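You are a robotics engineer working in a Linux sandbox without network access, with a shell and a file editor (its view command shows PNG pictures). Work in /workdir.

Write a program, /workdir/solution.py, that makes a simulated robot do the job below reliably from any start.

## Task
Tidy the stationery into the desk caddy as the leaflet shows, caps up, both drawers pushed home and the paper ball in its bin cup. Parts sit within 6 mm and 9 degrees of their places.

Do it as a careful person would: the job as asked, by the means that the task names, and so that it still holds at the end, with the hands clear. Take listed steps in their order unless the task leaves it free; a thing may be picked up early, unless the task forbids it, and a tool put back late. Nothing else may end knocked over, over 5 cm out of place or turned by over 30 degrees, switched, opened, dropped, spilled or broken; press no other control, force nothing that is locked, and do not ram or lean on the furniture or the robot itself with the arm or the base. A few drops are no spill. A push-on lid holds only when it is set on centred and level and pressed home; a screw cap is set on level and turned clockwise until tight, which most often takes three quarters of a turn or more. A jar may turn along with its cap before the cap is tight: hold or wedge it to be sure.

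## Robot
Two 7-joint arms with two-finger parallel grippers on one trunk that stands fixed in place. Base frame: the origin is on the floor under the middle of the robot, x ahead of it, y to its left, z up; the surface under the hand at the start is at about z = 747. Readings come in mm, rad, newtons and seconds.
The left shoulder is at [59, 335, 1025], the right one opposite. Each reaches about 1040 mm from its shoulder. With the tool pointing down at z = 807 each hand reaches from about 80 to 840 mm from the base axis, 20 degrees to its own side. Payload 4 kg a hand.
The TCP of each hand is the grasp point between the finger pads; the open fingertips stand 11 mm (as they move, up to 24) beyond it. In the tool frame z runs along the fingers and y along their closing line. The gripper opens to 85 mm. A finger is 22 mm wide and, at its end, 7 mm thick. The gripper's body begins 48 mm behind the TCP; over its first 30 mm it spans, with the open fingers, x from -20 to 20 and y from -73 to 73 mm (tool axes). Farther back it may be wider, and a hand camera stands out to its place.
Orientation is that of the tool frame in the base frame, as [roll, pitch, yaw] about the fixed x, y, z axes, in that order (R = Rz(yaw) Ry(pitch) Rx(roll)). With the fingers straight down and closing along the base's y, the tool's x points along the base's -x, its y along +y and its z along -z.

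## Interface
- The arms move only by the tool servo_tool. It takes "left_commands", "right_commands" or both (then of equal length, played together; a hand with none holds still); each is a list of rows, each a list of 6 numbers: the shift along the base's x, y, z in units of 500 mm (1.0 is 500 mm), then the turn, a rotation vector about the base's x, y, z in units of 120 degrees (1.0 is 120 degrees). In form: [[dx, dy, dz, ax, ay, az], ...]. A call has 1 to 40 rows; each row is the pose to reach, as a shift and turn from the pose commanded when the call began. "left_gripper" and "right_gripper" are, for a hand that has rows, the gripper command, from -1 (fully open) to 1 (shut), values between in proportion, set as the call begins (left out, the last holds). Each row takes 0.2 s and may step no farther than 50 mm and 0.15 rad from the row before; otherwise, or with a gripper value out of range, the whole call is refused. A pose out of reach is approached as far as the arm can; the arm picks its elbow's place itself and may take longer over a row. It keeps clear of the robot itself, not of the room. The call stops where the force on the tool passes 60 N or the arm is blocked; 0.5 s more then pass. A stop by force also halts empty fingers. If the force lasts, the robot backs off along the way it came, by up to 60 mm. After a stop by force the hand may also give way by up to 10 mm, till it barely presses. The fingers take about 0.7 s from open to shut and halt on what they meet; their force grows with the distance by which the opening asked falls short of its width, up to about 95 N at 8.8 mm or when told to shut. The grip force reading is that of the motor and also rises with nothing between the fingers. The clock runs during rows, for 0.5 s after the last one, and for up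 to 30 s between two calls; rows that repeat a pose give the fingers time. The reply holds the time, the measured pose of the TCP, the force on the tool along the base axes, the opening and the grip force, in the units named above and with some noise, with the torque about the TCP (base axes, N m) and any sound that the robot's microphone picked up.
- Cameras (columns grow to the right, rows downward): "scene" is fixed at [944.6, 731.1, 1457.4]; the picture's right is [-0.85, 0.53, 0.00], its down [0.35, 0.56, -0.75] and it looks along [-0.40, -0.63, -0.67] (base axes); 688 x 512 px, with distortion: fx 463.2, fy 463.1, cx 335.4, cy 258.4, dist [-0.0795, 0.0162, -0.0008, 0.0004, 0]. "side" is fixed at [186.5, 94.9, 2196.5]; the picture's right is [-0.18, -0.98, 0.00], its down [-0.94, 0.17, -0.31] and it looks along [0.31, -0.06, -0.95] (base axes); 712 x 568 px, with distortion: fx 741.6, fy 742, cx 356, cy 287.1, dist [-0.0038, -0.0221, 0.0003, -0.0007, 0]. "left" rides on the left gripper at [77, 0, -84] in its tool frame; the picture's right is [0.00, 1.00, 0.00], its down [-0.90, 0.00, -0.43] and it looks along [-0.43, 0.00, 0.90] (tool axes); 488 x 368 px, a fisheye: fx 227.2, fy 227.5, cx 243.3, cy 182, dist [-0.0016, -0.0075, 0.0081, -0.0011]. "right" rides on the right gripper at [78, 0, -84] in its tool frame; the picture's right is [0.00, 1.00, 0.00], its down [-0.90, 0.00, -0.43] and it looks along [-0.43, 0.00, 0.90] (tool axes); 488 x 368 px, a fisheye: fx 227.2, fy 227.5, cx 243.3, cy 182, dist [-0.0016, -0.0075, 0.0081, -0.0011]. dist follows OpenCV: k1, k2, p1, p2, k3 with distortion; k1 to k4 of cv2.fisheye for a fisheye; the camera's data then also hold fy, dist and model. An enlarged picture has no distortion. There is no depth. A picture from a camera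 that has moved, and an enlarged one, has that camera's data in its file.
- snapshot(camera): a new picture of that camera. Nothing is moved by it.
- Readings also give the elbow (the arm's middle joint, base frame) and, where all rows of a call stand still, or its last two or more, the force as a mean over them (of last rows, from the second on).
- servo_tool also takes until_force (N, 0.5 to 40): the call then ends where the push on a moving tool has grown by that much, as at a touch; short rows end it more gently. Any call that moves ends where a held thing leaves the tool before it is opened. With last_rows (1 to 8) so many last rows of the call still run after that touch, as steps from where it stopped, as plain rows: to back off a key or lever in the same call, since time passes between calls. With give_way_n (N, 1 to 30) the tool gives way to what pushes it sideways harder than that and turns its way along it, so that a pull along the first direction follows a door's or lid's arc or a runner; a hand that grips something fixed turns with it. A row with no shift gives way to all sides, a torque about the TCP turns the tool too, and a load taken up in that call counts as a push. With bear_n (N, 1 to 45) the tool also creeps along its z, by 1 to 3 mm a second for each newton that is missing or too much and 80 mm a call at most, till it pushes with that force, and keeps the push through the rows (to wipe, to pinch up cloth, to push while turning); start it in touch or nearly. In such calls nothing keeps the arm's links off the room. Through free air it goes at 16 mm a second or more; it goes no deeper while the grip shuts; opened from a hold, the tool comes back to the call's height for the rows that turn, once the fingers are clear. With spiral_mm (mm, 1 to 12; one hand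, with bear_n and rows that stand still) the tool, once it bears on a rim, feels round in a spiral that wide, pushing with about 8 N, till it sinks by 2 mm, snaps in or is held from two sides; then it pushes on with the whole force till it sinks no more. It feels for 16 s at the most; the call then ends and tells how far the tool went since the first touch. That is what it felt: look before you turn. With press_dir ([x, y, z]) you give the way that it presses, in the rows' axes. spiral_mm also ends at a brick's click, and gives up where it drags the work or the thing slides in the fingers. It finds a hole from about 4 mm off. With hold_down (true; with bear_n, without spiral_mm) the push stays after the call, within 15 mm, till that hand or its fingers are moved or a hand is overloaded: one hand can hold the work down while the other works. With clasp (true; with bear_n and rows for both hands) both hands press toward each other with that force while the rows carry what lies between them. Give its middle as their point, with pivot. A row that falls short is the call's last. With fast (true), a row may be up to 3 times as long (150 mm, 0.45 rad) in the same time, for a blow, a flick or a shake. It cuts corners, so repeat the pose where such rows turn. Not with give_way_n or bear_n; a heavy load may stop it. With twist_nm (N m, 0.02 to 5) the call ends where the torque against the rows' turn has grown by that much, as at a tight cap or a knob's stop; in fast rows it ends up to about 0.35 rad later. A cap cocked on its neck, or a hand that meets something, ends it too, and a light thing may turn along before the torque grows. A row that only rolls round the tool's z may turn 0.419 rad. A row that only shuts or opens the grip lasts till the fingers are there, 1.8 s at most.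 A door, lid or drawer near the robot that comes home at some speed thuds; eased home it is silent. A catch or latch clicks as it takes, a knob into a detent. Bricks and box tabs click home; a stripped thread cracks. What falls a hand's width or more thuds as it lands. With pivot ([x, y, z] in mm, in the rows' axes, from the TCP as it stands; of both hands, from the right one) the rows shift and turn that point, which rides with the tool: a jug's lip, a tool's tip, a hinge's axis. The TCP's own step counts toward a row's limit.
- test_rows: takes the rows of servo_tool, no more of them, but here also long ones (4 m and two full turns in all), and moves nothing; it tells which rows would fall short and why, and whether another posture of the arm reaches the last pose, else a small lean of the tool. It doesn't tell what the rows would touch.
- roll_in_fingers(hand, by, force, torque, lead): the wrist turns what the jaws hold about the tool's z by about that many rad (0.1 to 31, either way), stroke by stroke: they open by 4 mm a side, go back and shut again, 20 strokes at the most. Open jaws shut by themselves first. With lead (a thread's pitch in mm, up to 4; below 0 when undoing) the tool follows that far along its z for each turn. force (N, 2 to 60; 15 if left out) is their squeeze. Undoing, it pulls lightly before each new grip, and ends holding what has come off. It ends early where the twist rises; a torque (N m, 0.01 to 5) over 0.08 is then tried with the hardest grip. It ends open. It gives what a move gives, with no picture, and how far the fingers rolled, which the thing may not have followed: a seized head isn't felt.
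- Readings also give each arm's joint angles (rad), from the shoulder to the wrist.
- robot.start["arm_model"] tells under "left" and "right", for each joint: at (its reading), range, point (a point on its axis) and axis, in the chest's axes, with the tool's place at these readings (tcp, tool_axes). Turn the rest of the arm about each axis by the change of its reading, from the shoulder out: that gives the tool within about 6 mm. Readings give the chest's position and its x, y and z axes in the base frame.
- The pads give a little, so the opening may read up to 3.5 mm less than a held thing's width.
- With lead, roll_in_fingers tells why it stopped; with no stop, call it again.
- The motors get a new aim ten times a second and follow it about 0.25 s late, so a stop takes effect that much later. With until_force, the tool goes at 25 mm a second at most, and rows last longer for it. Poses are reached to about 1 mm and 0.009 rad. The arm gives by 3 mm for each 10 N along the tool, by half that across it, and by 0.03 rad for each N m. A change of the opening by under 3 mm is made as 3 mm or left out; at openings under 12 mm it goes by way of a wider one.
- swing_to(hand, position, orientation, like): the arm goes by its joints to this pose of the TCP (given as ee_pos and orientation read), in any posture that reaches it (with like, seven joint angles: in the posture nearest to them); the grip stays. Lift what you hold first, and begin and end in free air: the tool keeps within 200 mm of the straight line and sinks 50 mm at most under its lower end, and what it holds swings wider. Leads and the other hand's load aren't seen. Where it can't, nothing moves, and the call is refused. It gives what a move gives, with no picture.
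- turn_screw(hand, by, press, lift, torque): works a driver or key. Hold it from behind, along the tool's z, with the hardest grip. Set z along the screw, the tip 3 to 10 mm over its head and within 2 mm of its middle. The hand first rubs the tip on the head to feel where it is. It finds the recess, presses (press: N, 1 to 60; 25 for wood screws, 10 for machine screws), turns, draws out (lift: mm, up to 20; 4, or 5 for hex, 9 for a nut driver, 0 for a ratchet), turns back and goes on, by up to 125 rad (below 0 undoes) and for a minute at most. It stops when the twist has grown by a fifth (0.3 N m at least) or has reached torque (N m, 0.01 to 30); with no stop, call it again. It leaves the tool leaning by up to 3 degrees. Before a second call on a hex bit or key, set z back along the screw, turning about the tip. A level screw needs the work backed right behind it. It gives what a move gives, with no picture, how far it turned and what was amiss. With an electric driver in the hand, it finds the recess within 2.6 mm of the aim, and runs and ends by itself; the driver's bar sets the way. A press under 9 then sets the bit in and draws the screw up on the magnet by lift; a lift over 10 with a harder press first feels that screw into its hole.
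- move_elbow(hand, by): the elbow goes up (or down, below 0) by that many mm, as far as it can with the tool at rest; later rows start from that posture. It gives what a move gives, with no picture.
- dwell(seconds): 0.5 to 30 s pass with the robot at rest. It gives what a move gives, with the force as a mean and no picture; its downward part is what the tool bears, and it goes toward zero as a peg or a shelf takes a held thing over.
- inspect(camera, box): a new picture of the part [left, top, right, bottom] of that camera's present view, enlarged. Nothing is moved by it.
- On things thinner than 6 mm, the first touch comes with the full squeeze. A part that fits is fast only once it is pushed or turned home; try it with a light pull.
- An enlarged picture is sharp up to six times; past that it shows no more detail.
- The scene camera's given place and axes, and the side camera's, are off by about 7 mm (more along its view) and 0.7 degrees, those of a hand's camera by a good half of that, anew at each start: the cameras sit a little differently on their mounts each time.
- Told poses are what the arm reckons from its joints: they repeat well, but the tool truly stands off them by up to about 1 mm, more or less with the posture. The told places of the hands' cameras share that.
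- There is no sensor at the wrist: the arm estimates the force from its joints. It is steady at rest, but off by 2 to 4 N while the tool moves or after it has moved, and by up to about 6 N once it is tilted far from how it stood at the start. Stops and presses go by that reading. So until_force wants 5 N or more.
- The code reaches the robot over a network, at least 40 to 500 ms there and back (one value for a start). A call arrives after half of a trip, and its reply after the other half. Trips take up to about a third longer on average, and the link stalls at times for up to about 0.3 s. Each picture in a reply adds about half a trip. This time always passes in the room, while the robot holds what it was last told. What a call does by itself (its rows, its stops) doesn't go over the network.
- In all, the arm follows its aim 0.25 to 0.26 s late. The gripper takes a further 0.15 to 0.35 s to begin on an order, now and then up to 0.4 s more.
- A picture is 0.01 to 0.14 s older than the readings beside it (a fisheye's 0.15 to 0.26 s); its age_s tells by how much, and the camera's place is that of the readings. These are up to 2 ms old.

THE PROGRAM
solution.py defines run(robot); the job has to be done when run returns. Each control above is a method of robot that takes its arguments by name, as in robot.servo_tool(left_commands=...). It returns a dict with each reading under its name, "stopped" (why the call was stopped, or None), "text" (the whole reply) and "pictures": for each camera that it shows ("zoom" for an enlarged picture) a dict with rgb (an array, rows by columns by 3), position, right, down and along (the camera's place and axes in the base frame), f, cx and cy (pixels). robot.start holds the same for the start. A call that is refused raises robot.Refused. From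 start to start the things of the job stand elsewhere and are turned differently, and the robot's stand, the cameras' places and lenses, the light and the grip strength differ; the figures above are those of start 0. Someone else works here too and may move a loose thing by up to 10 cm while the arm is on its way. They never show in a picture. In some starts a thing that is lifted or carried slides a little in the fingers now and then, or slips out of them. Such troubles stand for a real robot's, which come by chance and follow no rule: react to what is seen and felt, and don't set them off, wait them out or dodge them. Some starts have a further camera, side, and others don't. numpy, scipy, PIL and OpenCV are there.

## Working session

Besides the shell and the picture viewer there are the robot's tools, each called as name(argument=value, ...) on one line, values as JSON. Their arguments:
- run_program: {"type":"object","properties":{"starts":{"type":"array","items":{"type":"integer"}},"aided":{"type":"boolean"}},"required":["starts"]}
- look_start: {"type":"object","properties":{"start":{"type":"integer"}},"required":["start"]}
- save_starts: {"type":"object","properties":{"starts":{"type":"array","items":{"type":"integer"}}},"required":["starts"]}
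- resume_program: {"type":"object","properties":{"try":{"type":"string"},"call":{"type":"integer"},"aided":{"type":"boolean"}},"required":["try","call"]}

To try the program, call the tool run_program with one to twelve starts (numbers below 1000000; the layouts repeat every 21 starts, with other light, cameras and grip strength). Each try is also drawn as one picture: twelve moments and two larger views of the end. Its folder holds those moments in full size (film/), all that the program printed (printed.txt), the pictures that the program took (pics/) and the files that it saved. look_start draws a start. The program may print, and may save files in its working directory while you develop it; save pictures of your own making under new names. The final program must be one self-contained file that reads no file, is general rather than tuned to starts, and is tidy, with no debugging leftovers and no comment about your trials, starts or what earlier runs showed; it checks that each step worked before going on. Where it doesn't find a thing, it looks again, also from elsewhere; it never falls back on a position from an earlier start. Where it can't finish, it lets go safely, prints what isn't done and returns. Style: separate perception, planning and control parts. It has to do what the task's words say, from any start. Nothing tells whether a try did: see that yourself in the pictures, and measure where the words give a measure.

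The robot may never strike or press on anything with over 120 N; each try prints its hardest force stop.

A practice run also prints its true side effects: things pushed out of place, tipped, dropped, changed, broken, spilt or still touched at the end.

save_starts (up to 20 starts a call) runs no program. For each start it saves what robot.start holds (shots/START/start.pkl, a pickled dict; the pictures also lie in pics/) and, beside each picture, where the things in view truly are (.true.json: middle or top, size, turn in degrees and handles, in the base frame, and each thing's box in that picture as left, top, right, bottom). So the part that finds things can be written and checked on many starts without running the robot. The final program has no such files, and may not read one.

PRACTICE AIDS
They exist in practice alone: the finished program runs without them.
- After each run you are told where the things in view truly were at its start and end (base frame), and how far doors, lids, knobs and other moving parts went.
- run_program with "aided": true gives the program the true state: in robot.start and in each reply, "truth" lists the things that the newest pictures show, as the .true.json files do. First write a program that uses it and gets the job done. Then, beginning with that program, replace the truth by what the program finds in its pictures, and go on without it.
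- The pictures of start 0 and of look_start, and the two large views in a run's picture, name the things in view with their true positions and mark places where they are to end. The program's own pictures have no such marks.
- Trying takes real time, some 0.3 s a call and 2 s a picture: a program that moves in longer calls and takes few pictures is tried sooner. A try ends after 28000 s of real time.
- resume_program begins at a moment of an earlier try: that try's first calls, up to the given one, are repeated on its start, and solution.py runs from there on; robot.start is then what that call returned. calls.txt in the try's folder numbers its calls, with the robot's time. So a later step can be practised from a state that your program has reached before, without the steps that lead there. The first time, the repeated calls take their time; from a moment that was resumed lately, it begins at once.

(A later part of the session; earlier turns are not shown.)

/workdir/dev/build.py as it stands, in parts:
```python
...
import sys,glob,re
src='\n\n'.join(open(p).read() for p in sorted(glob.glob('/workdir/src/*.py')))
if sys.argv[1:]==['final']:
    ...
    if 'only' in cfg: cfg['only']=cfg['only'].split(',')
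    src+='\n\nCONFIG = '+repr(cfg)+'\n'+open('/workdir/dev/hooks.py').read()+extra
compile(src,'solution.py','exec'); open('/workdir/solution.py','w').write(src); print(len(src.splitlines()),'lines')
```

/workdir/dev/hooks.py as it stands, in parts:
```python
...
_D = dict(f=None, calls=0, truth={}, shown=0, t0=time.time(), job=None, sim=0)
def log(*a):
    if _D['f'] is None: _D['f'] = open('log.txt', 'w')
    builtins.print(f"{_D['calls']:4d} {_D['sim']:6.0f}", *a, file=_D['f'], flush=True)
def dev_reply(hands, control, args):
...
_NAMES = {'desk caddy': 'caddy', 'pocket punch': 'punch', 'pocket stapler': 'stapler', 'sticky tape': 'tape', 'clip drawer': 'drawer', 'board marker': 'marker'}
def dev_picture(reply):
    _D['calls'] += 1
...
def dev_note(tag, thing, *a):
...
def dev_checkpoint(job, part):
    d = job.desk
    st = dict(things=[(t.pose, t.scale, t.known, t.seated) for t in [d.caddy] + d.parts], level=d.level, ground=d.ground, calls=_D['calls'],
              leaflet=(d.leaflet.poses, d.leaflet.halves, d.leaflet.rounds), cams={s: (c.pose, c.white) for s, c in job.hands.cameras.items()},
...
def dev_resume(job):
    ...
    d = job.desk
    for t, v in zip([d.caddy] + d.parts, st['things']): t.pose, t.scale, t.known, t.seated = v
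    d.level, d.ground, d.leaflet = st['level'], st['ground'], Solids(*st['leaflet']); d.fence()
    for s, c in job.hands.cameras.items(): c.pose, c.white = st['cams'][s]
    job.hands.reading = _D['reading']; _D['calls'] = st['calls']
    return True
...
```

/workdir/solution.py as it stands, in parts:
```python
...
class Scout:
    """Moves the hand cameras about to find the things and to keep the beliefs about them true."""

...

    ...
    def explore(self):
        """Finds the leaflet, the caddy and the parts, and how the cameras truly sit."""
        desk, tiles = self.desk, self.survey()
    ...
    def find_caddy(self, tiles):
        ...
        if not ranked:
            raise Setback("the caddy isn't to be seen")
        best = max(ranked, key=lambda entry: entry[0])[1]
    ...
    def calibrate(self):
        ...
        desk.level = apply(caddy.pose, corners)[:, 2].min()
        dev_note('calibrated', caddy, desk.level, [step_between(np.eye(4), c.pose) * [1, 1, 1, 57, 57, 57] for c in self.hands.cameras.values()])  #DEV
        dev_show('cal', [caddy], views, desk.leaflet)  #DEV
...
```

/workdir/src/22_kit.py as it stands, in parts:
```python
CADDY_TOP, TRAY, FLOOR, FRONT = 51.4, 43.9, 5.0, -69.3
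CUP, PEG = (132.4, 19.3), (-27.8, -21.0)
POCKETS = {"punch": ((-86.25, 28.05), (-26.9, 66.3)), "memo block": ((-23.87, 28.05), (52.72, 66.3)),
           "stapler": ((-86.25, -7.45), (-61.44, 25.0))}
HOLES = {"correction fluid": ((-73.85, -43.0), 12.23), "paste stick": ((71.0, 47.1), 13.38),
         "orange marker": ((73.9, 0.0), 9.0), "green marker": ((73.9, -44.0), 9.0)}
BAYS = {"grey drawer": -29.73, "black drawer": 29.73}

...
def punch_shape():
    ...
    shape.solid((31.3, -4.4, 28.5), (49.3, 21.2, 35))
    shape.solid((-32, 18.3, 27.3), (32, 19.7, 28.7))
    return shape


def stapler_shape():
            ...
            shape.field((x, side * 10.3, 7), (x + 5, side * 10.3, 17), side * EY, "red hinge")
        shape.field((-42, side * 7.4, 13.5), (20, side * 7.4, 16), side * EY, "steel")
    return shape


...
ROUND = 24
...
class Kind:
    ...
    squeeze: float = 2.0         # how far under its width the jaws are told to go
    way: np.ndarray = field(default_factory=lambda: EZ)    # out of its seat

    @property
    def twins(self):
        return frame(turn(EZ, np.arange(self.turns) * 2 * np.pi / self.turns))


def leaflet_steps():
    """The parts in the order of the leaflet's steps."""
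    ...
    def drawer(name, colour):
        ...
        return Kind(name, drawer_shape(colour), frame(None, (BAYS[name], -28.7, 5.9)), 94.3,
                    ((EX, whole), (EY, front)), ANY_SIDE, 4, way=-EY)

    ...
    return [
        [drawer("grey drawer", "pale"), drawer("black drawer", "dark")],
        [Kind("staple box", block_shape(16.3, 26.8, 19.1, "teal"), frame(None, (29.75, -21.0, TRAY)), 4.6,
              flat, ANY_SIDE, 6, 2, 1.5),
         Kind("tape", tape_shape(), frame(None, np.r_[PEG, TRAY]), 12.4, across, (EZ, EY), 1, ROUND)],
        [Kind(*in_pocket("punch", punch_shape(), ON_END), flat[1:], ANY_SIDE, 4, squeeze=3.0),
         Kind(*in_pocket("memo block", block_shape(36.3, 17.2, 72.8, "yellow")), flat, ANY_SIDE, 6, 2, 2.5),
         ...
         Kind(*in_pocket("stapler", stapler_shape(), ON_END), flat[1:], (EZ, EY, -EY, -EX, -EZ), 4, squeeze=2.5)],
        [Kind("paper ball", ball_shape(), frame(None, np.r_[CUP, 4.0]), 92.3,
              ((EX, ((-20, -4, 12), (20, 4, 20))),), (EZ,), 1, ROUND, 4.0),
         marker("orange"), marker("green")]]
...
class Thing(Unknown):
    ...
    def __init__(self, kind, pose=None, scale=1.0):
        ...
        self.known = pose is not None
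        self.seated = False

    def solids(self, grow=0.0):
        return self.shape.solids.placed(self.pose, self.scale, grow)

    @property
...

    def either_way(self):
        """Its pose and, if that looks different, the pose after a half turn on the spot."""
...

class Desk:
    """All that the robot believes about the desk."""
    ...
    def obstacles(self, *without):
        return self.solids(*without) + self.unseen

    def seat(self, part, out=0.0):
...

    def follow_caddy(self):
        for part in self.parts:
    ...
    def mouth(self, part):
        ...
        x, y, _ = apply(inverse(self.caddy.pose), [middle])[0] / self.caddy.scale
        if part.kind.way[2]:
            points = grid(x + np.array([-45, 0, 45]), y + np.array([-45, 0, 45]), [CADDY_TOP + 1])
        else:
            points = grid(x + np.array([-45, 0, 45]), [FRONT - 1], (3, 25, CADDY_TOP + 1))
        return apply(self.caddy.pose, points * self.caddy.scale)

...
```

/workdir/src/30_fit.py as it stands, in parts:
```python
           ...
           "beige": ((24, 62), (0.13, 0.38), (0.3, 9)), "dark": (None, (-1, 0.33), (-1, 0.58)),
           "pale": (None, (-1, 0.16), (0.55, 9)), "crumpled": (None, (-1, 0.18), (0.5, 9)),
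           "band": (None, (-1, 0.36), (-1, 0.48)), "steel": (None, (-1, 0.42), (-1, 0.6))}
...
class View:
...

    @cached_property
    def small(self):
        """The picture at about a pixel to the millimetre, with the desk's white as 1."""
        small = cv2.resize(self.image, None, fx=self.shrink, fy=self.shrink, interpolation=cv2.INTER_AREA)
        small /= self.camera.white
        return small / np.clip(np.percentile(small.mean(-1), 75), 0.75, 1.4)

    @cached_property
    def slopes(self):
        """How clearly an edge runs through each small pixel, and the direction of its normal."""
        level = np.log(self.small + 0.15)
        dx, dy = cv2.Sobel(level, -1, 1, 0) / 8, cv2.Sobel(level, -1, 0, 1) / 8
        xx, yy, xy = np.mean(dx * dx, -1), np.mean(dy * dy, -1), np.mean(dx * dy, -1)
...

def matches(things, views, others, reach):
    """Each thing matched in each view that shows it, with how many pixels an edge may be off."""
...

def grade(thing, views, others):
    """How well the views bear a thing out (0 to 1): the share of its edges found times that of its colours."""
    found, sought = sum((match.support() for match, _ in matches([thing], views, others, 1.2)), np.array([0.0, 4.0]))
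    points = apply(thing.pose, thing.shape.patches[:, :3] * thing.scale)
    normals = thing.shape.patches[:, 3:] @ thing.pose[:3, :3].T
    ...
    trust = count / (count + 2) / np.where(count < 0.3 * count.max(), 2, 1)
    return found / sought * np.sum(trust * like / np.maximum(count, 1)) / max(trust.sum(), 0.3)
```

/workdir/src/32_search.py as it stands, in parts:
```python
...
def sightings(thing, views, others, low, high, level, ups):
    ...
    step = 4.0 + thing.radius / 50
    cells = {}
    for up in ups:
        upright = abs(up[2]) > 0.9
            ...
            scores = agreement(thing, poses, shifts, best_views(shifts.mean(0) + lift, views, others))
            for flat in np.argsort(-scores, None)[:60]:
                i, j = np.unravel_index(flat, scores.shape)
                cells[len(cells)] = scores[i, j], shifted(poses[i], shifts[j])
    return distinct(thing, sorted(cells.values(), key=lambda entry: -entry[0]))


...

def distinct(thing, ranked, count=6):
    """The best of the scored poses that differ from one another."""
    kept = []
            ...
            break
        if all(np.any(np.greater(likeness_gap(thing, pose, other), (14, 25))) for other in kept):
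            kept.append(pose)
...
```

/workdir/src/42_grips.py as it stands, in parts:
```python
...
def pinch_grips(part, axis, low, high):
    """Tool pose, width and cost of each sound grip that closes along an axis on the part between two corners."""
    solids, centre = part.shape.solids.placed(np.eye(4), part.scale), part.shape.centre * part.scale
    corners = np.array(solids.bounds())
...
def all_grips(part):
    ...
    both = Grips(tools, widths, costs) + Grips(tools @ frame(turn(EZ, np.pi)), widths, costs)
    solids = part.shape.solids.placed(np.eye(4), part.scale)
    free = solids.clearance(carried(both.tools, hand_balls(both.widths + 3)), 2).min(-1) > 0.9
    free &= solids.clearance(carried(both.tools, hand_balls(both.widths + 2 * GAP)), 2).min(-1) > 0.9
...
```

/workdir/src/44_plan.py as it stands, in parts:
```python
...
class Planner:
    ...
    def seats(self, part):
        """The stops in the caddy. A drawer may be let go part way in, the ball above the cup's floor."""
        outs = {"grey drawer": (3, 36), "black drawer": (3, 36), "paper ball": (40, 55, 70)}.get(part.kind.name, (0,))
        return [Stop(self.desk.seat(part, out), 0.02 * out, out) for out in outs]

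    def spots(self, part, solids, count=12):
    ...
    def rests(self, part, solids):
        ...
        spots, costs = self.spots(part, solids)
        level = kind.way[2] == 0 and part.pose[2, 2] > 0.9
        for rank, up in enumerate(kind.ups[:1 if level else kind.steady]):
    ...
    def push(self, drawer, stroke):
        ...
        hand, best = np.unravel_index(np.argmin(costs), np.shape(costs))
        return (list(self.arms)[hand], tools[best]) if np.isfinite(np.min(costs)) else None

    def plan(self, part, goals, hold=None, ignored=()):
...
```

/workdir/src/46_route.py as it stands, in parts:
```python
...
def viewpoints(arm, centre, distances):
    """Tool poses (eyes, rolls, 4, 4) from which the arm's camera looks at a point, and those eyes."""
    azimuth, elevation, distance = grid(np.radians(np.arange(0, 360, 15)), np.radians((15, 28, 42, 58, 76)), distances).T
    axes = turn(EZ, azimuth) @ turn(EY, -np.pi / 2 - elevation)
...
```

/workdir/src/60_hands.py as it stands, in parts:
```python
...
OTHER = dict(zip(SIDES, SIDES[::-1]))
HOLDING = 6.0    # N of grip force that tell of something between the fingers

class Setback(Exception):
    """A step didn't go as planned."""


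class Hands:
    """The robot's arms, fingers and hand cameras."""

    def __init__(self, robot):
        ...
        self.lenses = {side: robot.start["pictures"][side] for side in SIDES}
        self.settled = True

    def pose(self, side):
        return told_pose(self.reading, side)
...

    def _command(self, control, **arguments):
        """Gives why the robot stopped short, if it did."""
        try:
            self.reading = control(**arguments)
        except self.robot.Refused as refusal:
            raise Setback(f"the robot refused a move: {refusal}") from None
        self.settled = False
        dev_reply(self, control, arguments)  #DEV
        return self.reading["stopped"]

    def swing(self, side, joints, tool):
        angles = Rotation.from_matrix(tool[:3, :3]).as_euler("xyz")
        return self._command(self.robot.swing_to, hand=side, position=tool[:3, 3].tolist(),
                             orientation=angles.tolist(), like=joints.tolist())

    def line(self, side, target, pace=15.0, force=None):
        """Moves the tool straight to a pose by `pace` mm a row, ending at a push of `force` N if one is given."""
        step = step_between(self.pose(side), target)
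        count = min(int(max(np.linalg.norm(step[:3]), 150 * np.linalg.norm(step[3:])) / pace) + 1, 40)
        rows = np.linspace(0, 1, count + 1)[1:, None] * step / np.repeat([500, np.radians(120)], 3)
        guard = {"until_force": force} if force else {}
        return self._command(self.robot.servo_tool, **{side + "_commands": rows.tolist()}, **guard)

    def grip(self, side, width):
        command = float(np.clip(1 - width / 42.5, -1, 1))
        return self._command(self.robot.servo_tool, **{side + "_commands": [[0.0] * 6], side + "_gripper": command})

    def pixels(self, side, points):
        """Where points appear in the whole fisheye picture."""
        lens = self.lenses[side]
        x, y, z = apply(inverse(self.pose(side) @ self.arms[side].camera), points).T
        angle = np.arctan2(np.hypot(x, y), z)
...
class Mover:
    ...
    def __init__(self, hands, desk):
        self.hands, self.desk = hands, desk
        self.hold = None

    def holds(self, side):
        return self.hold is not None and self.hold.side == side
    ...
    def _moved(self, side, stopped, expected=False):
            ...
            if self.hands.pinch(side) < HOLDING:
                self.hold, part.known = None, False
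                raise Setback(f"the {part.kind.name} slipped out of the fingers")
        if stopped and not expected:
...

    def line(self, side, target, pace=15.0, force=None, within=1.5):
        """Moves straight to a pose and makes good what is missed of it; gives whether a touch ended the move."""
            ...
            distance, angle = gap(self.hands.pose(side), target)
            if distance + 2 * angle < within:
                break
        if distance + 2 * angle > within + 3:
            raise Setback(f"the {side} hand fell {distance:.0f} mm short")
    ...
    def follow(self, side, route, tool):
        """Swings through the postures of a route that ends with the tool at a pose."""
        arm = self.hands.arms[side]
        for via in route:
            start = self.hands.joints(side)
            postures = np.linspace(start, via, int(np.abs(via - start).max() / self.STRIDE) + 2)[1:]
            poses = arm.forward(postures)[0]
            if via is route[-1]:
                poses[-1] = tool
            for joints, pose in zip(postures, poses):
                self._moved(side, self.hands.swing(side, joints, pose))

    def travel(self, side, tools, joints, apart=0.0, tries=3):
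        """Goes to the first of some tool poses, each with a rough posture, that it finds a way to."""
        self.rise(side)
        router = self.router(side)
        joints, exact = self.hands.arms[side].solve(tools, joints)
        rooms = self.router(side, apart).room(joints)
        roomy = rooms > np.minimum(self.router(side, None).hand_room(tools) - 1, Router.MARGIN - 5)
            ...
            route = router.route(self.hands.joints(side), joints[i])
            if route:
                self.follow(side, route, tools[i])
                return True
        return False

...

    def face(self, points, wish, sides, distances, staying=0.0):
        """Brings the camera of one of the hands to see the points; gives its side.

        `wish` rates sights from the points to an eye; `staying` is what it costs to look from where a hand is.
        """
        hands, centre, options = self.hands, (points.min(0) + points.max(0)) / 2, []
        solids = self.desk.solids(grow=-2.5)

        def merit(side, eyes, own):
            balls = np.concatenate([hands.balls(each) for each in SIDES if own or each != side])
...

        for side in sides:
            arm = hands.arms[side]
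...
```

```bash
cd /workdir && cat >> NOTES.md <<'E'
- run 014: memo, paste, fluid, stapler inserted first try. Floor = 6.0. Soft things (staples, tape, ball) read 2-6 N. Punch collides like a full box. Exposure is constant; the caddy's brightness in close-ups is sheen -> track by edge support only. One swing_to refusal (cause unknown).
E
python3 - <<'E'
def edit(p,*pairs):
    p='/workdir/src/'+p; s=open(p).read()
    for a,b in pairs:
        assert s.count(a)==1,(p,a,s.count(a)); s=s.replace(a,b)
    open(p,'w').write(s)
edit('20_shape.py',
('''    @cached_property
    def skin(self):
        """Points spread over the solids, to tell what the thing would touch."""
        low, high = self.solids.bounds()
        points = grid(*(np.linspace(a, b, 2 * int((b - a) / 22) + 3) for a, b in zip(low, high)))
        return points[np.abs(self.solids.clearance(as_balls(points)) + 1) < 3]
''','''    @cached_property
    def bulk(self):
        """The solids that the fingers meet."""
        return self.solids

    @cached_property
    def skin(self):
        """Points spread over the bulk, to tell what the thing would touch."""
        low, high = self.bulk.bounds()
        points = grid(*(np.linspace(a, b, 2 * int((b - a) / 22) + 3) for a, b in zip(low, high)))
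        return points[np.abs(self.bulk.clearance(as_balls(points)) + 1) < 3]
'''))
edit('22_kit.py',
("51.4, 43.9, 5.0, -69.3","51.4, 43.9, 6.0, -69.3"),
('''    shape.solid((-32, 18.3, 27.3), (32, 19.7, 28.7))
''','''    shape.solid((-32, 18.3, 27.3), (32, 19.7, 28.7))
    shape.bulk = block(*shape.solids.bounds())
'''),
('''side * EY, "steel")
''','''side * EY, "steel")
    shape.bulk = block(*shape.solids.bounds())
'''),
('drawer("grey drawer", "pale")','drawer("grey drawer", "grey")'),
("flat, ANY_SIDE, 6, 2, 1.5),","flat, ANY_SIDE, 6, 2, 3.0),"),
("across, (EZ, EY), 1, ROUND)],\n        [Kind(*in_pocket(\"punch\"","across, (EZ, EY), 1, ROUND, 4.0)],\n        [Kind(*in_pocket(\"punch\""),
("(EZ,), 1, ROUND, 4.0),","(EZ,), 1, ROUND, 6.0, leeway=30.0),"),
('''    way: np.ndarray = field(default_factory=lambda: EZ)    # out of its seat
''','''    way: np.ndarray = field(default_factory=lambda: EZ)    # out of its seat
    outs: tuple = (0,)           # how far short of its seat it may be let go
    leeway: float = 4.0          # how far from its seat it may lie in the end

    @property
    def slides(self):
        return self.way[2] == 0
'''),
("ANY_SIDE, 4, way=-EY)","ANY_SIDE, 4, way=-EY, outs=(6, 40), leeway=1.6)"),
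("ROUND, 6.0, leeway=30.0)","ROUND, 6.0, outs=(40, 55, 70), leeway=30.0)"),
('''        self.seated = False

    def solids(self, grow=0.0):
        return self.shape.solids.placed(self.pose, self.scale, grow)
''','''        self.oriented = False    # it is settled which way round it lies
        self.strayed = False     # it has left its pose, and is likely somewhere near
        self.seated = False

    def lose(self):
        self.known = self.oriented = self.seated = False
        self.strayed = True

    def solids(self, grow=0.0):
        return self.shape.solids.placed(self.pose, self.scale, grow)
'''),
('''        return self.solids(*without) + self.unseen
''','''        """What the hands keep clear of: the things, the places where strayed ones may be, and the unseen room."""
        solids = self.solids(*without) + self.unseen
        for thing in [self.caddy, *self.parts]:
            if thing.strayed and not thing.known:
                middle, reach = thing.middle[:2], 100 + thing.radius
                solids += block(np.r_[middle - reach, 0], np.r_[middle + reach, self.level + 100], True)
        return solids

    def loose(self):
        return [part for part in self.parts if part.known and not part.seated]
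'''),
('''    def follow_caddy(self):''','''    def offset(self, part):
        """How far a part is short of its seat and beside the way there (mm), and turned from it (degrees)."""
        seat, way = self.seat(part), self.way(part)
        shift = part.middle - apply(seat, [part.shape.centre * part.scale])[0]
        return shift @ way, np.linalg.norm(np.cross(shift, way)), likeness_gap(part, part.pose, seat)[1]

    def at_home(self, part):
        out, beside, angle = self.offset(part)
        return -4 < out < part.kind.leeway and beside < max(part.kind.leeway, 4) and angle < 7

    def in_bay(self, part):
        out, beside, angle = self.offset(part)
        return part.kind.slides and -4 < out < 60 and beside < 4 and angle < 7

    def follow_caddy(self):'''),
("        if part.kind.way[2]:\n            points = grid(x + np.array([-45, 0, 45]), y + np.array([-45, 0, 45]), [CADDY_TOP + 1])\n        else:\n            points = grid(x + np.array([-45, 0, 45]), [FRONT - 1], (3, 25, CADDY_TOP + 1))\n",
 "        if part.kind.slides:\n            points = grid(x + np.array([-45, 0, 45]), [FRONT - 1], (3, 25, CADDY_TOP + 1))\n        else:\n            points = grid(x + np.array([-45, 0, 45]), y + np.array([-45, 0, 45]), [CADDY_TOP + 1])\n"))
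edit('30_fit.py',
('''"pale": (None, (-1, 0.16), (0.55, 9)), ''','''"pale": (None, (-1, 0.16), (0.55, 9)), "grey": (None, (-1, 0.18), (0.36, 9)),
           '''),
('''def grade(thing, views, others):
    """How well the views bear a thing out (0 to 1): the share of its edges found times that of its colours."""
    found, sought = sum((match.support() for match, _ in matches([thing], views, others, 1.2)), np.array([0.0, 4.0]))
''','''def support(thing, views, others):
    """The share of a thing's edges that the views bear out."""
    found, sought = sum((match.support() for match, _ in matches([thing], views, others, 1.2)), np.array([0.0, 4.0]))
    return found / sought


def grade(thing, views, others):
    """How well the views bear out both the edges and the colours of a thing (0 to 1)."""
'''),
("    return found / sought * np.sum(trust * like / np.maximum(count, 1)) / max(trust.sum(), 0.3)",
 "    colours = np.sum(trust * like / np.maximum(count, 1)) / max(trust.sum(), 0.3)\n    return support(thing, views, others) * (0.3 + 0.7 * colours)"))
edit('32_search.py',
('''            for flat in np.argsort(-scores, None)[:60]:
                i, j = np.unravel_index(flat, scores.shape)
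                cells[len(cells)] = scores[i, j], shifted(poses[i], shifts[j])
    return distinct(thing, sorted(cells.values(), key=lambda entry: -entry[0]))
''','''            scored += peaks(scores, poses, shifts)
    return distinct(thing, best_first(scored))


def best_first(scored):
    return sorted(scored, key=lambda entry: -entry[0])


def peaks(scores, poses, shifts):
    """Score and pose for the best shift of each pose, and for the best pose at each of the better shifts."""
    pairs = {*enumerate(scores.argmax(1)), *((scores[:, j].argmax(), j) for j in np.argsort(-scores.max(0))[:30])}
    return [(scores[i, j], shifted(poses[i], shifts[j])) for i, j in sorted(pairs)]


def slips(thing, tool, views):
    """The likeliest poses, best first, for a held thing that has slid or turned between the pads."""
    spins = frame(turn(EY, np.radians(np.arange(-90, 91, 5))))
    poses = tool @ spins @ inverse(tool) @ thing.pose
    shifts = grid(np.arange(-28, 29, 4), [0], np.arange(-28, 29, 4)) @ tool[:3, :3].T
    return distinct(thing, best_first(peaks(agreement(thing, poses, shifts, views), poses, shifts)), (6, 8))
'''),
("    cells = {}\n","    scored = []\n"),
("def distinct(thing, ranked, count=6):\n    \"\"\"The best of the scored poses that differ from one another.\"\"\"","def distinct(thing, ranked, apart=(14, 25), count=6):\n    \"\"\"The best of the scored poses that differ from one another by so many mm or degrees.\"\"\""),
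("likeness_gap(thing, pose, other), (14, 25))","likeness_gap(thing, pose, other), apart)"))
edit('42_grips.py',
("    solids, centre = part.shape.solids.placed(np.eye(4), part.scale), part.shape.centre","    solids, centre = part.shape.bulk.placed(np.eye(4), part.scale), part.shape.centre"),
("    solids = part.shape.solids.placed(np.eye(4), part.scale)\n    free","    solids = part.shape.bulk.placed(np.eye(4), part.scale)\n    free"))
edit('44_plan.py',
('''        outs = {"grey drawer": (3, 36), "black drawer": (3, 36), "paper ball": (40, 55, 70)}.get(part.kind.name, (0,))
        return [Stop(self.desk.seat(part, out), 0.02 * out, out) for out in outs]
''','''        return [Stop(self.desk.seat(part, out), 0.01 * out, out) for out in part.kind.outs]
'''),
("level = kind.way[2] == 0 and part.pose[2, 2] > 0.9","level = kind.slides and part.pose[2, 2] > 0.9"))
edit('46_route.py',("(15, 28, 42, 58, 76)","(15, 28, 42, 57, 72, 85)"))

p='/workdir/src/60_hands.py'; s=open(p).read()
a=s.index('    def _command('); b=s.index('    def grip(')
s=s[:a]+'''    def _command(self, control, **arguments):
        """Gives why the robot stopped short, if it did."""
        try:
            self.reading = control(**arguments)
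        except self.robot.Refused as refusal:
            dev_refused(self, arguments, refusal)  #DEV
            raise Refusal(f"the robot refused a move: {refusal}") from None
        self.settled = False
        dev_reply(self, control, arguments)  #DEV
        return self.reading["stopped"]

    def _aimed(self, side, target, stopped):
        """Reckons the commanded pose, which rows count from; the tool scatters round it by about a millimetre."""
        missed = step_between(target, self.pose(side))
        self.aims[side] = nudged(target, missed * (1 if stopped or np.linalg.norm(missed[:3]) > 2 else 0.3))
        return stopped

    def swing(self, side, joints, tool):
        angles = Rotation.from_matrix(tool[:3, :3]).as_euler("xyz")
        return self._aimed(side, tool, self._command(self.robot.swing_to, hand=side, position=tool[:3, 3].tolist(),
                                                     orientation=angles.tolist(), like=joints.tolist()))

    def line(self, side, target, pace, force):
        """Moves the tool straight to a pose by `pace` mm a row, ending at a push of `force` N if one is given."""
        step = step_between(self.aims[side], target)
        count = min(int(max(np.linalg.norm(step[:3]), 150 * np.linalg.norm(step[3:])) / pace) + 1, 40)
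        rows = np.linspace(0, 1, count + 1)[1:, None] * step / np.repeat([500, np.radians(120)], 3)
        arguments = {side + "_commands": rows.tolist()} | ({"until_force": force} if force else {})
        return self._aimed(side, target, self._command(self.robot.servo_tool, **arguments))

'''+s[b:]
open(p,'w').write(s)
edit('60_hands.py',
("HOLDING = 6.0 ","HOLDING = 1.5 "),
('''    """A step didn't go as planned."""
''','''    """A step didn't go as planned."""


class Refusal(Setback):
    """The robot declined a move, and nothing moved."""
'''),
("        self.settled = True\n\n    def pose","        self.aims = {side: self.pose(side) for side in SIDES}\n        self.settled = True\n\n    def pose"),
("                self.hold, part.known = None, False\n","                self.hold = None\n                part.lose()\n"),
('''    def line(self, side, target, pace=15.0, force=None, within=1.5):''','''    def line(self, side, target, pace=15.0, force=None, within=2.5):'''),
("            if distance + 2 * angle < within:\n                break\n        if distance + 2 * angle > within + 3:","            if distance + angle < within:\n                break\n        if distance + angle > within + 3:"),
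('''        arm = self.hands.arms[side]
        for via in route:
            start = self.hands.joints(side)
            postures = np.linspace(start, via, int(np.abs(via - start).max() / self.STRIDE) + 2)[1:]
            poses = arm.forward(postures)[0]
            if via is route[-1]:
                poses[-1] = tool
            for joints, pose in zip(postures, poses):
                self._moved(side, self.hands.swing(side, joints, pose))
''','''        for via in route:
            stride, start = self.STRIDE, self.hands.joints(side)
            while start is not via:
                count = int(np.abs(via - start).max() / stride) + 1
                joints = via if count == 1 else start + (via - start) / count
                pose = tool if joints is route[-1] else self.hands.arms[side].forward(joints)[0]
                try:
                    self._moved(side, self.hands.swing(side, joints, pose))
                    start = joints
                except Refusal:
                    if stride < self.STRIDE:
                        return False
                    stride /= 3
        return True
'''),
('''"""Swings through the postures of a route that ends with the tool at a pose."""''','''"""Swings through the postures of a route that ends with the tool at a pose; gives False if that is refused."""'''),
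('''            if route:
                self.follow(side, route, tools[i])
                return True
''','''            if route and self.follow(side, route, tools[i]):
                return True
'''),
('''        hands, centre, options = self.hands, (points.min(0) + points.max(0)) / 2, []
        solids = self.desk.solids(grow=-2.5)

        def merit(side, eyes, own):
            balls = np.concatenate([hands.balls(each) for each in SIDES if own or each != side])
            hidden = [np.mean(solids.hides(points, eye) | balls_hide(balls, points, eye)) for eye in eyes]
            return 5 * np.array(hidden) + np.linalg.norm(eyes - centre, axis=1) / 220 + wish(unit(eyes - centre))

        for side in sides:
            arm = hands.arms[side]
            stay = merit(side, hands.eye(side)[None], True)[0] + 9 * np.mean(~hands.in_sight(side, points))
            options.append((stay + staying, side, None, None))
''','''        hands, centre, options = self.hands, (points.min(0) + points.max(0)) / 2, []

        def merit(eyes, hidden):
            return 6 * hidden + np.linalg.norm(eyes - centre, axis=1) / 220 + wish(unit(eyes - centre))

        for side in sides:
            arm = hands.arms[side]
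            options.append((merit(hands.eye(side)[None], self.unseen(side, points, *sought))[0] + staying, side, None, None))
'''),
("            merits[useful] = merit(side, eyes[useful], False)\n","            merits[useful] = merit(eyes[useful], self.hidden(points, eyes[useful], [OTHER[side]], sought).mean(1))\n"),
('''    def face(self, points, wish, sides, distances, staying=0.0):
        """Brings the camera of one of the hands to see the points; gives its side.
''','''    def hidden(self, points, eyes, sides, sought):
        """Which points the arms of those sides, or things other than the sought ones, hide from each eye."""
        solids = self.desk.solids(*sought, grow=-1)
        balls = np.concatenate([self.hands.balls(side) for side in sides])
        return np.reshape([solids.hides(points, eye) | balls_hide(balls, points, eye) for eye in eyes], (-1, len(points)))

    def unseen(self, side, points, *sought):
        """The share of the points that a hand's camera can't see from where it is."""
        return np.mean(self.hidden(points, [self.hands.eye(side)], SIDES, sought)[0] | ~self.hands.in_sight(side, points))

    def face(self, points, sought, wish, sides, distances, staying):
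        """Brings the camera of one of the hands to see the points on the sought things; gives its side.
'''))
E
cat > src/70_scout.py <<'E'
# ======================================================================================
# The job
# ======================================================================================

class Scout:
    """Moves the hand cameras about to find the things and to keep the beliefs about them true."""

    SURE = 0.45     # the grade from which a thing counts as found
    THERE = 0.42    # the support from which a thing counts as being where it is expected
    SEARCH_ORDER = ("punch", "stapler", "memo block", "staple box", "paste stick", "green marker", "orange marker",
                    "black drawer", "tape", "grey drawer", "correction fluid", "paper ball")
    AREA = np.array([(300, -720), (980, 700)])

    def __init__(self, hands, mover, desk):
        self.hands, self.mover, self.desk = hands, mover, desk

    def look(self, points, sought, wish, sides=SIDES, distances=(230, 300, 400), staying=0.0):
        sides = [side for side in sides if not self.mover.holds(side)]
        return self.hands.zoom(self.mover.face(points, sought, wish, sides, distances, staying), points)

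    def survey(self, height=480):
        """Overlapping views of the desk from above."""
        views = []
        for side in (side for side in SIDES if not self.mover.holds(side)):
            arm = self.hands.arms[side]
            for x, y, tilt in ((480, 90, 15), (720, 90, 28), (720, 280, 28), (720, 470, 28), (480, 280, 15), (480, 470, 15)):
                axes = turn(EY, -np.radians(tilt)) @ np.diag([1.0, -1, -1])
                eye = np.array([x, arm.outward * y, self.desk.level + height])
                self.mover.go(side, [frame(axes, eye - axes @ arm.camera[:3, 3])])
                views.append(self.hands.picture(side, (144, 10, 344, 210), height + 20))
        return views

    def explore(self):
        """Finds the leaflet, the caddy and the parts, and how the cameras truly sit."""
        desk, tiles = self.desk, self.survey()
        for camera in self.hands.cameras.values():
            camera.white = np.median([view.image[::8, ::8] for view in tiles if view.camera is camera], (0, 1, 2))
        desk.leaflet = find_leaflet(tiles, desk.level) or Solids()
        self.find_caddy(tiles)
        self.calibrate()
        parts, grades = sorted(desk.parts, key=lambda part: self.SEARCH_ORDER.index(part.kind.name)), {}
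        for part in parts:
            part.scale = desk.caddy.scale
            for grades[part], part.pose in self.candidates(part, tiles, self.AREA, part.kind.ups[:1])[:1]:
                part.known = True
            dev_note('tiles', part, round(grades.get(part, 0), 2))  #DEV
        for part in parts:
            doubtful = grades.get(part, 0) < 0.6 or part.kind.name in self.SEARCH_ORDER[-2:]
            if doubtful and not (part.known and self.examine(part)):
                self.search(part, tiles, self.AREA)
        desk.fence()

    def find_caddy(self, tiles):
        desk, ranked = self.desk, []
        for pose in sightings(desk.caddy, tiles, desk.leaflet, *self.AREA, desk.level, [EZ])[:3]:
            guess = Thing(desk.caddy.kind, pose)
            views = [view for view in tiles if view.shows(guess.middle[None], desk.leaflet)[0]]
            fit([guess], views, {guess: doubt(10, (0.5, 0.5, 3), 0.03)} | fresh_errors(views, 2, 0.3),
                desk.leaflet, (8, 5, 3, 1.5))
            ranked.append((grade(guess, views, desk.leaflet), guess))
            fresh_errors(views)
        dev_note('caddy', None, [round(c[0], 2) for c in ranked])  #DEV
        if not ranked:
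            raise Setback("the caddy isn't to be seen")
        best = best_first(ranked)[0][1]
        desk.caddy.pose, desk.caddy.scale = best.pose, best.scale
        desk.caddy.known = desk.caddy.oriented = True

    def calibrate(self):
        """Measures the caddy, the desk's height and the cameras' mounts together, from widely differing views."""
        desk, caddy, views = self.desk, self.desk.caddy, []
        for side in SIDES[::-1]:
            own = []
            for distances in ((330, 400), (450, 520), (300, 360), (380, 480)):
                own.append(self.look(caddy.outside(), [caddy], unlike(own, caddy.middle), [side], distances, 9))
            self.mover.park(side, caddy.pose)
            views += own
        fit([caddy], views, {caddy: doubt(10, (0.5, 0.5, 2), 0.03)} | fresh_errors(views, 2, 0.3),
            desk.leaflet, (8, 5, 3, 1.5, 0.8))
        mounts = {camera: doubt(3, 0.45) for camera in self.hands.cameras.values()}
        fit([caddy], views, {caddy: doubt(3, (0.3, 0.3, 2), 0.01)} | mounts | fresh_errors(views),
            desk.leaflet, (5, 3, 1.5, 0.8, 0.5))
        desk.level = apply(caddy.pose, grid((-85, 85), (-65, 65), [0]) * caddy.scale)[:, 2].min()
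        dev_note('calibrated', caddy, round(support(caddy, views, desk.leaflet), 2), desk.level, [step_between(np.eye(4), c.pose) * [1, 1, 1, 57, 57, 57] for c in self.hands.cameras.values()])  #DEV
        dev_show('cal', [caddy], views, desk.leaflet)  #DEV

    def others(self, thing):
        """The solids that may hide a thing."""
        return self.desk.solids(thing, grow=0.5)

    def rank(self, thing, poses, views, reaches=(4, 2, 1, 0.5), measure=grade):
        """Each pose of a resting thing fitted to the views, with its grade, the best first."""
        others, ranked = self.others(thing), []
        for pose in poses:
            guess = Thing(thing.kind, pose, thing.scale)
            seen = views if len(views) < 5 else best_views(guess.middle, views, others, 4)
            tilt = 2.0 if guess.solids().bounds()[0][2] > self.desk.level + 3 else 0.2
            fit([guess], seen, {guess: doubt((5, 5, 0.7), (tilt, tilt, 6))}, others, reaches)
            ranked.append((measure(guess, seen, others), guess.pose))
        return best_first(ranked)

    def candidates(self, thing, views, area, ups, level=None):
        poses = sightings(thing, views, self.others(thing), *area, level or self.desk.level, ups)
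        return self.rank(thing, poses, views, (4, 2, 1.2))

    def examine(self, thing):
        """Looks closely at a resting thing, settles its pose and which way round it lies; gives whether it is there."""
        first = unlike([], thing.middle) if thing.oriented else along_axis(thing.broadside, 45)
        views = [self.look(thing.outside(8), [thing], first)]
        while True:
            views.append(self.look(thing.outside(8), [thing], unlike(views, thing.middle)))
            if thing.oriented:
                ranked = self.rank(thing, [thing.pose], views, measure=support)
            else:
                ranked = self.rank(thing, thing.nearby(), views)
                ranked = [ranked[0], *(entry for entry in ranked if likeness_gap(thing, entry[1], ranked[0][1])[1] > 90)]
            best, thing.pose = ranked[0]
            dev_note('examine', thing, thing.oriented, [round(c[0], 2) for c in ranked])  #DEV
            clear = best > self.SURE and all(other < best - 0.04 for other, _ in ranked[1:])
            if clear or len(views) == 4 or best < 0.6 * self.SURE:
                dev_show('examine', [thing], views, self.others(thing))  #DEV
                thing.known = thing.oriented = best > self.SURE
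                thing.strayed &= not thing.known
                return thing.known

    def search(self, thing, views, area):
        """Seeks a thing on any of its sides, on the desk and on the caddy, and examines the likeliest places."""
        desk, ups = self.desk, thing.kind.ups
        tries = [(area, ups[:1], None), (area, ups[1:], None)]
        if thing is not desk.caddy:
            top = np.clip(np.array(desk.caddy.solids().bounds())[:, :2], *area)
            tries += [(top, ups, desk.caddy.pose[2, 3] + height) for height in (TRAY, CADDY_TOP, FLOOR)]
        last, doubtful = thing.pose, []
        thing.known = thing.oriented = False
        for attempt in [*tries, None]:
            ranked = self.candidates(thing, views, *attempt)[:2] if attempt else best_first(doubtful)[:3]
            dev_note('search', None, thing.kind.name, [(round(c[0], 2), c[1][:3, 3].round()) for c in ranked])  #DEV
            for score, pose in ranked:
                if score > (self.SURE if attempt else 0.2):
                    thing.pose, thing.known = pose, True
                    if self.examine(thing):
                        return True
                    thing.pose = last
                elif attempt:
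                    doubtful.append((score, pose))
        return False

    def find(self, thing):
        """Finds a thing that isn't where it was thought to be: near there first, then anywhere."""
        if thing.strayed:
            place, reach = np.r_[thing.middle[:2], self.desk.level + 15], 100 + min(thing.radius, 60)
            points, views = place + reach * grid((-1, 0, 1), (-1, 0, 1), [0]), []
            for _ in range(2):
                views.append(self.look(points, [], from_above(unlike(views, place)), distances=(390, 450)))
            if self.search(thing, views, np.array([place[:2] - reach, place[:2] + reach])):
                return
        if not self.search(thing, self.survey(), self.AREA):
            thing.strayed = False
            raise Setback(f"the {thing.kind.name} isn't to be seen")

    def locate(self, thing):
        """Makes sure of a resting thing's pose, seeking it if it has gone."""
        if thing.known and not self.examine(thing):
            thing.lose()
        if not thing.known:
            self.find(thing)
        self.desk.follow_caddy()

    def glance(self, thing, side):
        """A resting thing's pose as one camera sees it from where it is; None if the thing isn't there."""
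        view = self.hands.zoom(side, thing.outside(6))
        score, pose = self.rank(thing, [thing.pose], [view], (3, 1.5, 0.8), support)[0]
        distance, angle = likeness_gap(thing, pose, thing.pose)
        dev_note('glance', thing, round(score, 2), round(distance, 1), round(angle, 1))  #DEV
        dev_show('glance', [Thing(thing.kind, pose, thing.scale)], [view], self.others(thing))  #DEV
        return pose if score > self.THERE and distance < 4 and angle < 6 else None

    def audit(self, part):
        """Checks those things round a part and round the caddy that the cameras can see from where they are."""
        desk = self.desk
        for thing in [desk.caddy, *desk.loose()]:
            near = min(np.linalg.norm(thing.middle - site.middle) for site in (part, desk.caddy)) < 260
            sides = [side for side in SIDES if self.mover.unseen(side, thing.outside(3), thing) < 0.3]
            if thing is not part and near and sides and all(self.glance(thing, side) is None for side in sides):
                self.locate(thing)

    def measure_held(self, watching=False, caddy=False):
        """Measures how the part sits in the hand: by its own camera and, if `watching`, by the other one too.

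        With `caddy`, the caddy is measured in the same views. Gives how far the part had slid (mm, degrees).
        """
        hands, desk, hold = self.hands, self.desk, self.mover.hold
        part, tool = hold.part, hands.pose(hold.side)
        things, points = ([part, desk.caddy], np.r_[part.outside(3), desk.mouth(part)]) if caddy else ([part], part.outside(8))
        views = [hands.zoom(hold.side, points)]
        if watching:
            views.append(self.look(points, [part], across_grip(tool, views[0].eye - points.mean(0)), staying=-0.4))

        def fitted(pose):
            part.pose = pose
            doubts = {part: doubt((3, 0.5, 3), (0.6, 4, 0.6), axes=tool[:3, :3])} | fresh_errors(views)
            if caddy:
                doubts[desk.caddy] = doubt((1.5, 1.5, 0.3), (0.05, 0.05, 0.5))
            fit(things, views, doubts, desk.solids(*things), (3, 1.5, 0.8, 0.5))
            return support(part, views, self.others(part)), part.pose

        expected = tool @ hold.inside
        score, pose = fitted(expected)
        if score < 0.6:
            part.pose = expected
            rivals = [(other - 0.08, guess) for other, guess in map(fitted, slips(part, tool, views)[:4])]
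            score, pose = fitted(best_first([(score, pose), *rivals])[0][1])
        hold.inside = inverse(tool) @ pose
        desk.follow_caddy()
        dev_note('held', part, round(score, 2), step_between(expected, pose) * [1, 1, 1, 57, 57, 57], caddy and round(support(desk.caddy, views, self.others(desk.caddy)), 2))  #DEV
        dev_show('held', things, views, desk.solids(*things))  #DEV
        if caddy and support(desk.caddy, views, self.others(desk.caddy)) < self.THERE:
            desk.caddy.lose()
            raise Setback("the caddy isn't where it was")
        return likeness_gap(part, expected, pose)

    def measure_drawer(self, drawer):
        """Measures a drawer in its bay together with the caddy."""
        desk, points = self.desk, self.desk.mouth(drawer)
        views = [self.look(points, [drawer], along_axis(desk.caddy.pose[:3, 0], 55))]
        views.append(self.look(points, [drawer], unlike(views, points.mean(0))))
        doubts = {drawer: doubt((0.6, 3, 0.4), (0.4, 0.3, 0.6), axes=desk.caddy.pose[:3, :3]),
                  desk.caddy: doubt((2, 2, 0.3), (0.05, 0.05, 1))} | fresh_errors(views)
        fit([drawer, desk.caddy], views, doubts, desk.solids(drawer, desk.caddy), (4, 2, 1, 0.5))
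        desk.follow_caddy()
        dev_note('drawer', drawer, np.round(desk.offset(drawer), 1), round(support(drawer, views, self.others(drawer)), 2))  #DEV
        dev_show('drawer', [drawer, desk.caddy], views, desk.solids(drawer, desk.caddy))  #DEV
E
cat > src/80_job.py <<'E'
def backed(tool, distance=BACK_OFF):
    return shifted(tool, -distance * tool[:3, 2])


class Tidier:
    """Puts the parts away one by one, checking each step and trying again after a setback."""

    TOUCH = 8.0    # N at which a careful move ends
    TRIES = 7

    def __init__(self, robot):
        self.hands, self.desk = Hands(robot), Desk()
        self.mover = Mover(self.hands, self.desk)
        self.scout = Scout(self.hands, self.mover, self.desk)
        self.planner = Planner(self.hands.arms, self.desk)

    def tidy(self):
        if not dev_resume(self):  #DEV
          self.scout.explore()  #DEV
        for part in self.desk.parts:
            if part.seated or dev_skip(part): continue  #DEV
            dev_checkpoint(self, part)  #DEV
            self.put_away(part)
        for side in SIDES:
            self.mover.park(side, self.desk.caddy.pose)

    def put_away(self, part):
        desk, scout = self.desk, self.scout
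        for _ in range(self.TRIES):
            try:
                for thing in [desk.caddy, *desk.parts]:
                    if thing.strayed:
                        scout.locate(thing)
                if self.mover.hold and self.mover.hold.part is not part:
                    self.set_aside(self.mover.hold.part)
                if not self.mover.hold:
                    scout.locate(part)
                    scout.audit(part)
                if self.mover.hold or not (desk.at_home(part) or desk.in_bay(part)):
                    self.clear_way(part)
                    self.bring(part, lambda: self.planner.seats(part))
                    if not part.kind.slides:
                        scout.locate(part)
                if desk.in_bay(part):
                    self.push_home(part)
                if desk.at_home(part):
                    dev_note('DONE', part, np.round(desk.offset(part), 1))  #DEV
                    part.seated = True
                    desk.follow_caddy()
                    return
                dev_note('NOT HOME', part, np.round(desk.offset(part), 1))  #DEV
            except Setback as setback:
                dev_note('SETBACK', part, str(setback))  #DEV

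    def clear_way(self, part):
        """Moves the loose parts aside that keep a part from its seat."""
        if not self.mover.hold:
            for other in self.planner.blockers(part):
                dev_note('blocker', other)  #DEV
                self.scout.locate(other)
                self.set_aside(other)

    def set_aside(self, part):
        self.bring(part, lambda: self.planner.rests(part, self.desk.obstacles(part) + self.desk.forecourt()))

    def bring(self, part, goals):
        """Takes a part to one of the stops that `goals` lists, by way of the desk if need be."""
        for _ in range(10):
            reaches, cost = self.planner.plan(part, goals(), self.mover.hold)
            dev_plan(part, reaches, cost)  #DEV
            if not reaches:
                raise Setback(f"no way to move the {part.kind.name}")
            if not self.mover.hold:
                self.take(part, reaches[0])
            elif self.put(reaches[0]) and len(reaches) == 1:
                return
        raise Setback(f"the {part.kind.name} won't come to its place")

    def take(self, part, reach):
        hands, mover, side = self.hands, self.mover, reach.side
        grip, rise = inverse(part.pose) @ reach.tool, reach.stop.lane[-1]
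        mover.rise(side)
        hands.grip(side, reach.width + 2 * GAP)
        mover.go(side, [backed(reach.tool), reach.tool, shifted(reach.tool, rise)])
        pose = self.scout.glance(part, side)
        if pose is None:
            raise Setback(f"the {part.kind.name} isn't where it was")
        part.pose, tool = pose, pose @ grip
        try:
            if mover.line(side, tool, 4, self.TOUCH, 1.5):
                raise Setback(f"the fingers met something at the {part.kind.name}")
            self.close(side, reach.width, part.kind.squeeze)
        except Setback:
            hands.grip(side, reach.width + 2 * GAP)
            mover.line(side, backed(tool))
            raise
        mover.hold = Hold(side, part, inverse(hands.pose(side)) @ part.pose, reach.width)
        mover.line(side, shifted(tool, rise), 10)
        self.scout.measure_held()

    def close(self, side, width, squeeze):
        """Closes the fingers on something of that width, no harder than it takes to hold it."""
        for short in (squeeze, squeeze + 3):
            self.hands.grip(side, width - short)
            if self.hands.pinch(side) > 3 * HOLDING:
                break
        if self.hands.pinch(side) < 2 * HOLDING or self.hands.width(side) > width + 4:
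            raise Setback("the fingers didn't close on the part as they should")

    def put(self, reach):
        """Carries the held part to a stop and lets go; gives False if it has slid so that the plan no longer fits."""
        mover, hold, stop = self.mover, self.mover.hold, reach.stop
        goal = reach.tool @ hold.inside
        in_caddy = inverse(self.desk.caddy.pose) @ goal
        mover.go(hold.side, [*(shifted(reach.tool, offset) for offset in stop.lane[::-1]), backed(reach.tool)])
        if slid(self.scout.measure_held(True, stop.out is not None)):
            return False
        if stop.out is None:
            mover.line(hold.side, shifted(goal, 4 * EZ) @ inverse(hold.inside), 4, self.TOUCH)
            mover.line(hold.side, shifted(goal, -0.5 * EZ) @ inverse(hold.inside), 1, self.TOUCH)
        elif not self.insert(in_caddy, stop):
            return False
        self.release()
        return True

    def insert(self, goal, stop):
        """Leads the held part to a pose in the caddy's frame under the eyes of both cameras, or draws it back."""
        mover, desk, hold = self.mover, self.desk, self.mover.hold
        part = hold.part
        depth = part.kind.depth * part.scale - stop.out

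        def advance(short, pace, force=self.TOUCH):
            target = shifted(desk.caddy.pose @ goal, short * desk.way(part))
            return mover.line(hold.side, target @ inverse(hold.inside), pace, force)

        def watch():
            """How far the part is short of its goal and beside its way, and whether it has slid."""
            slide = self.scout.measure_held(True, True)
            miss = part.pose[:3, 3] - (desk.caddy.pose @ goal)[:3, 3]
            dev_note('miss', None, round(miss @ desk.way(part) - depth, 1), step_between(desk.caddy.pose @ goal, part.pose) * [1, 1, 1, 57, 57, 57])  #DEV
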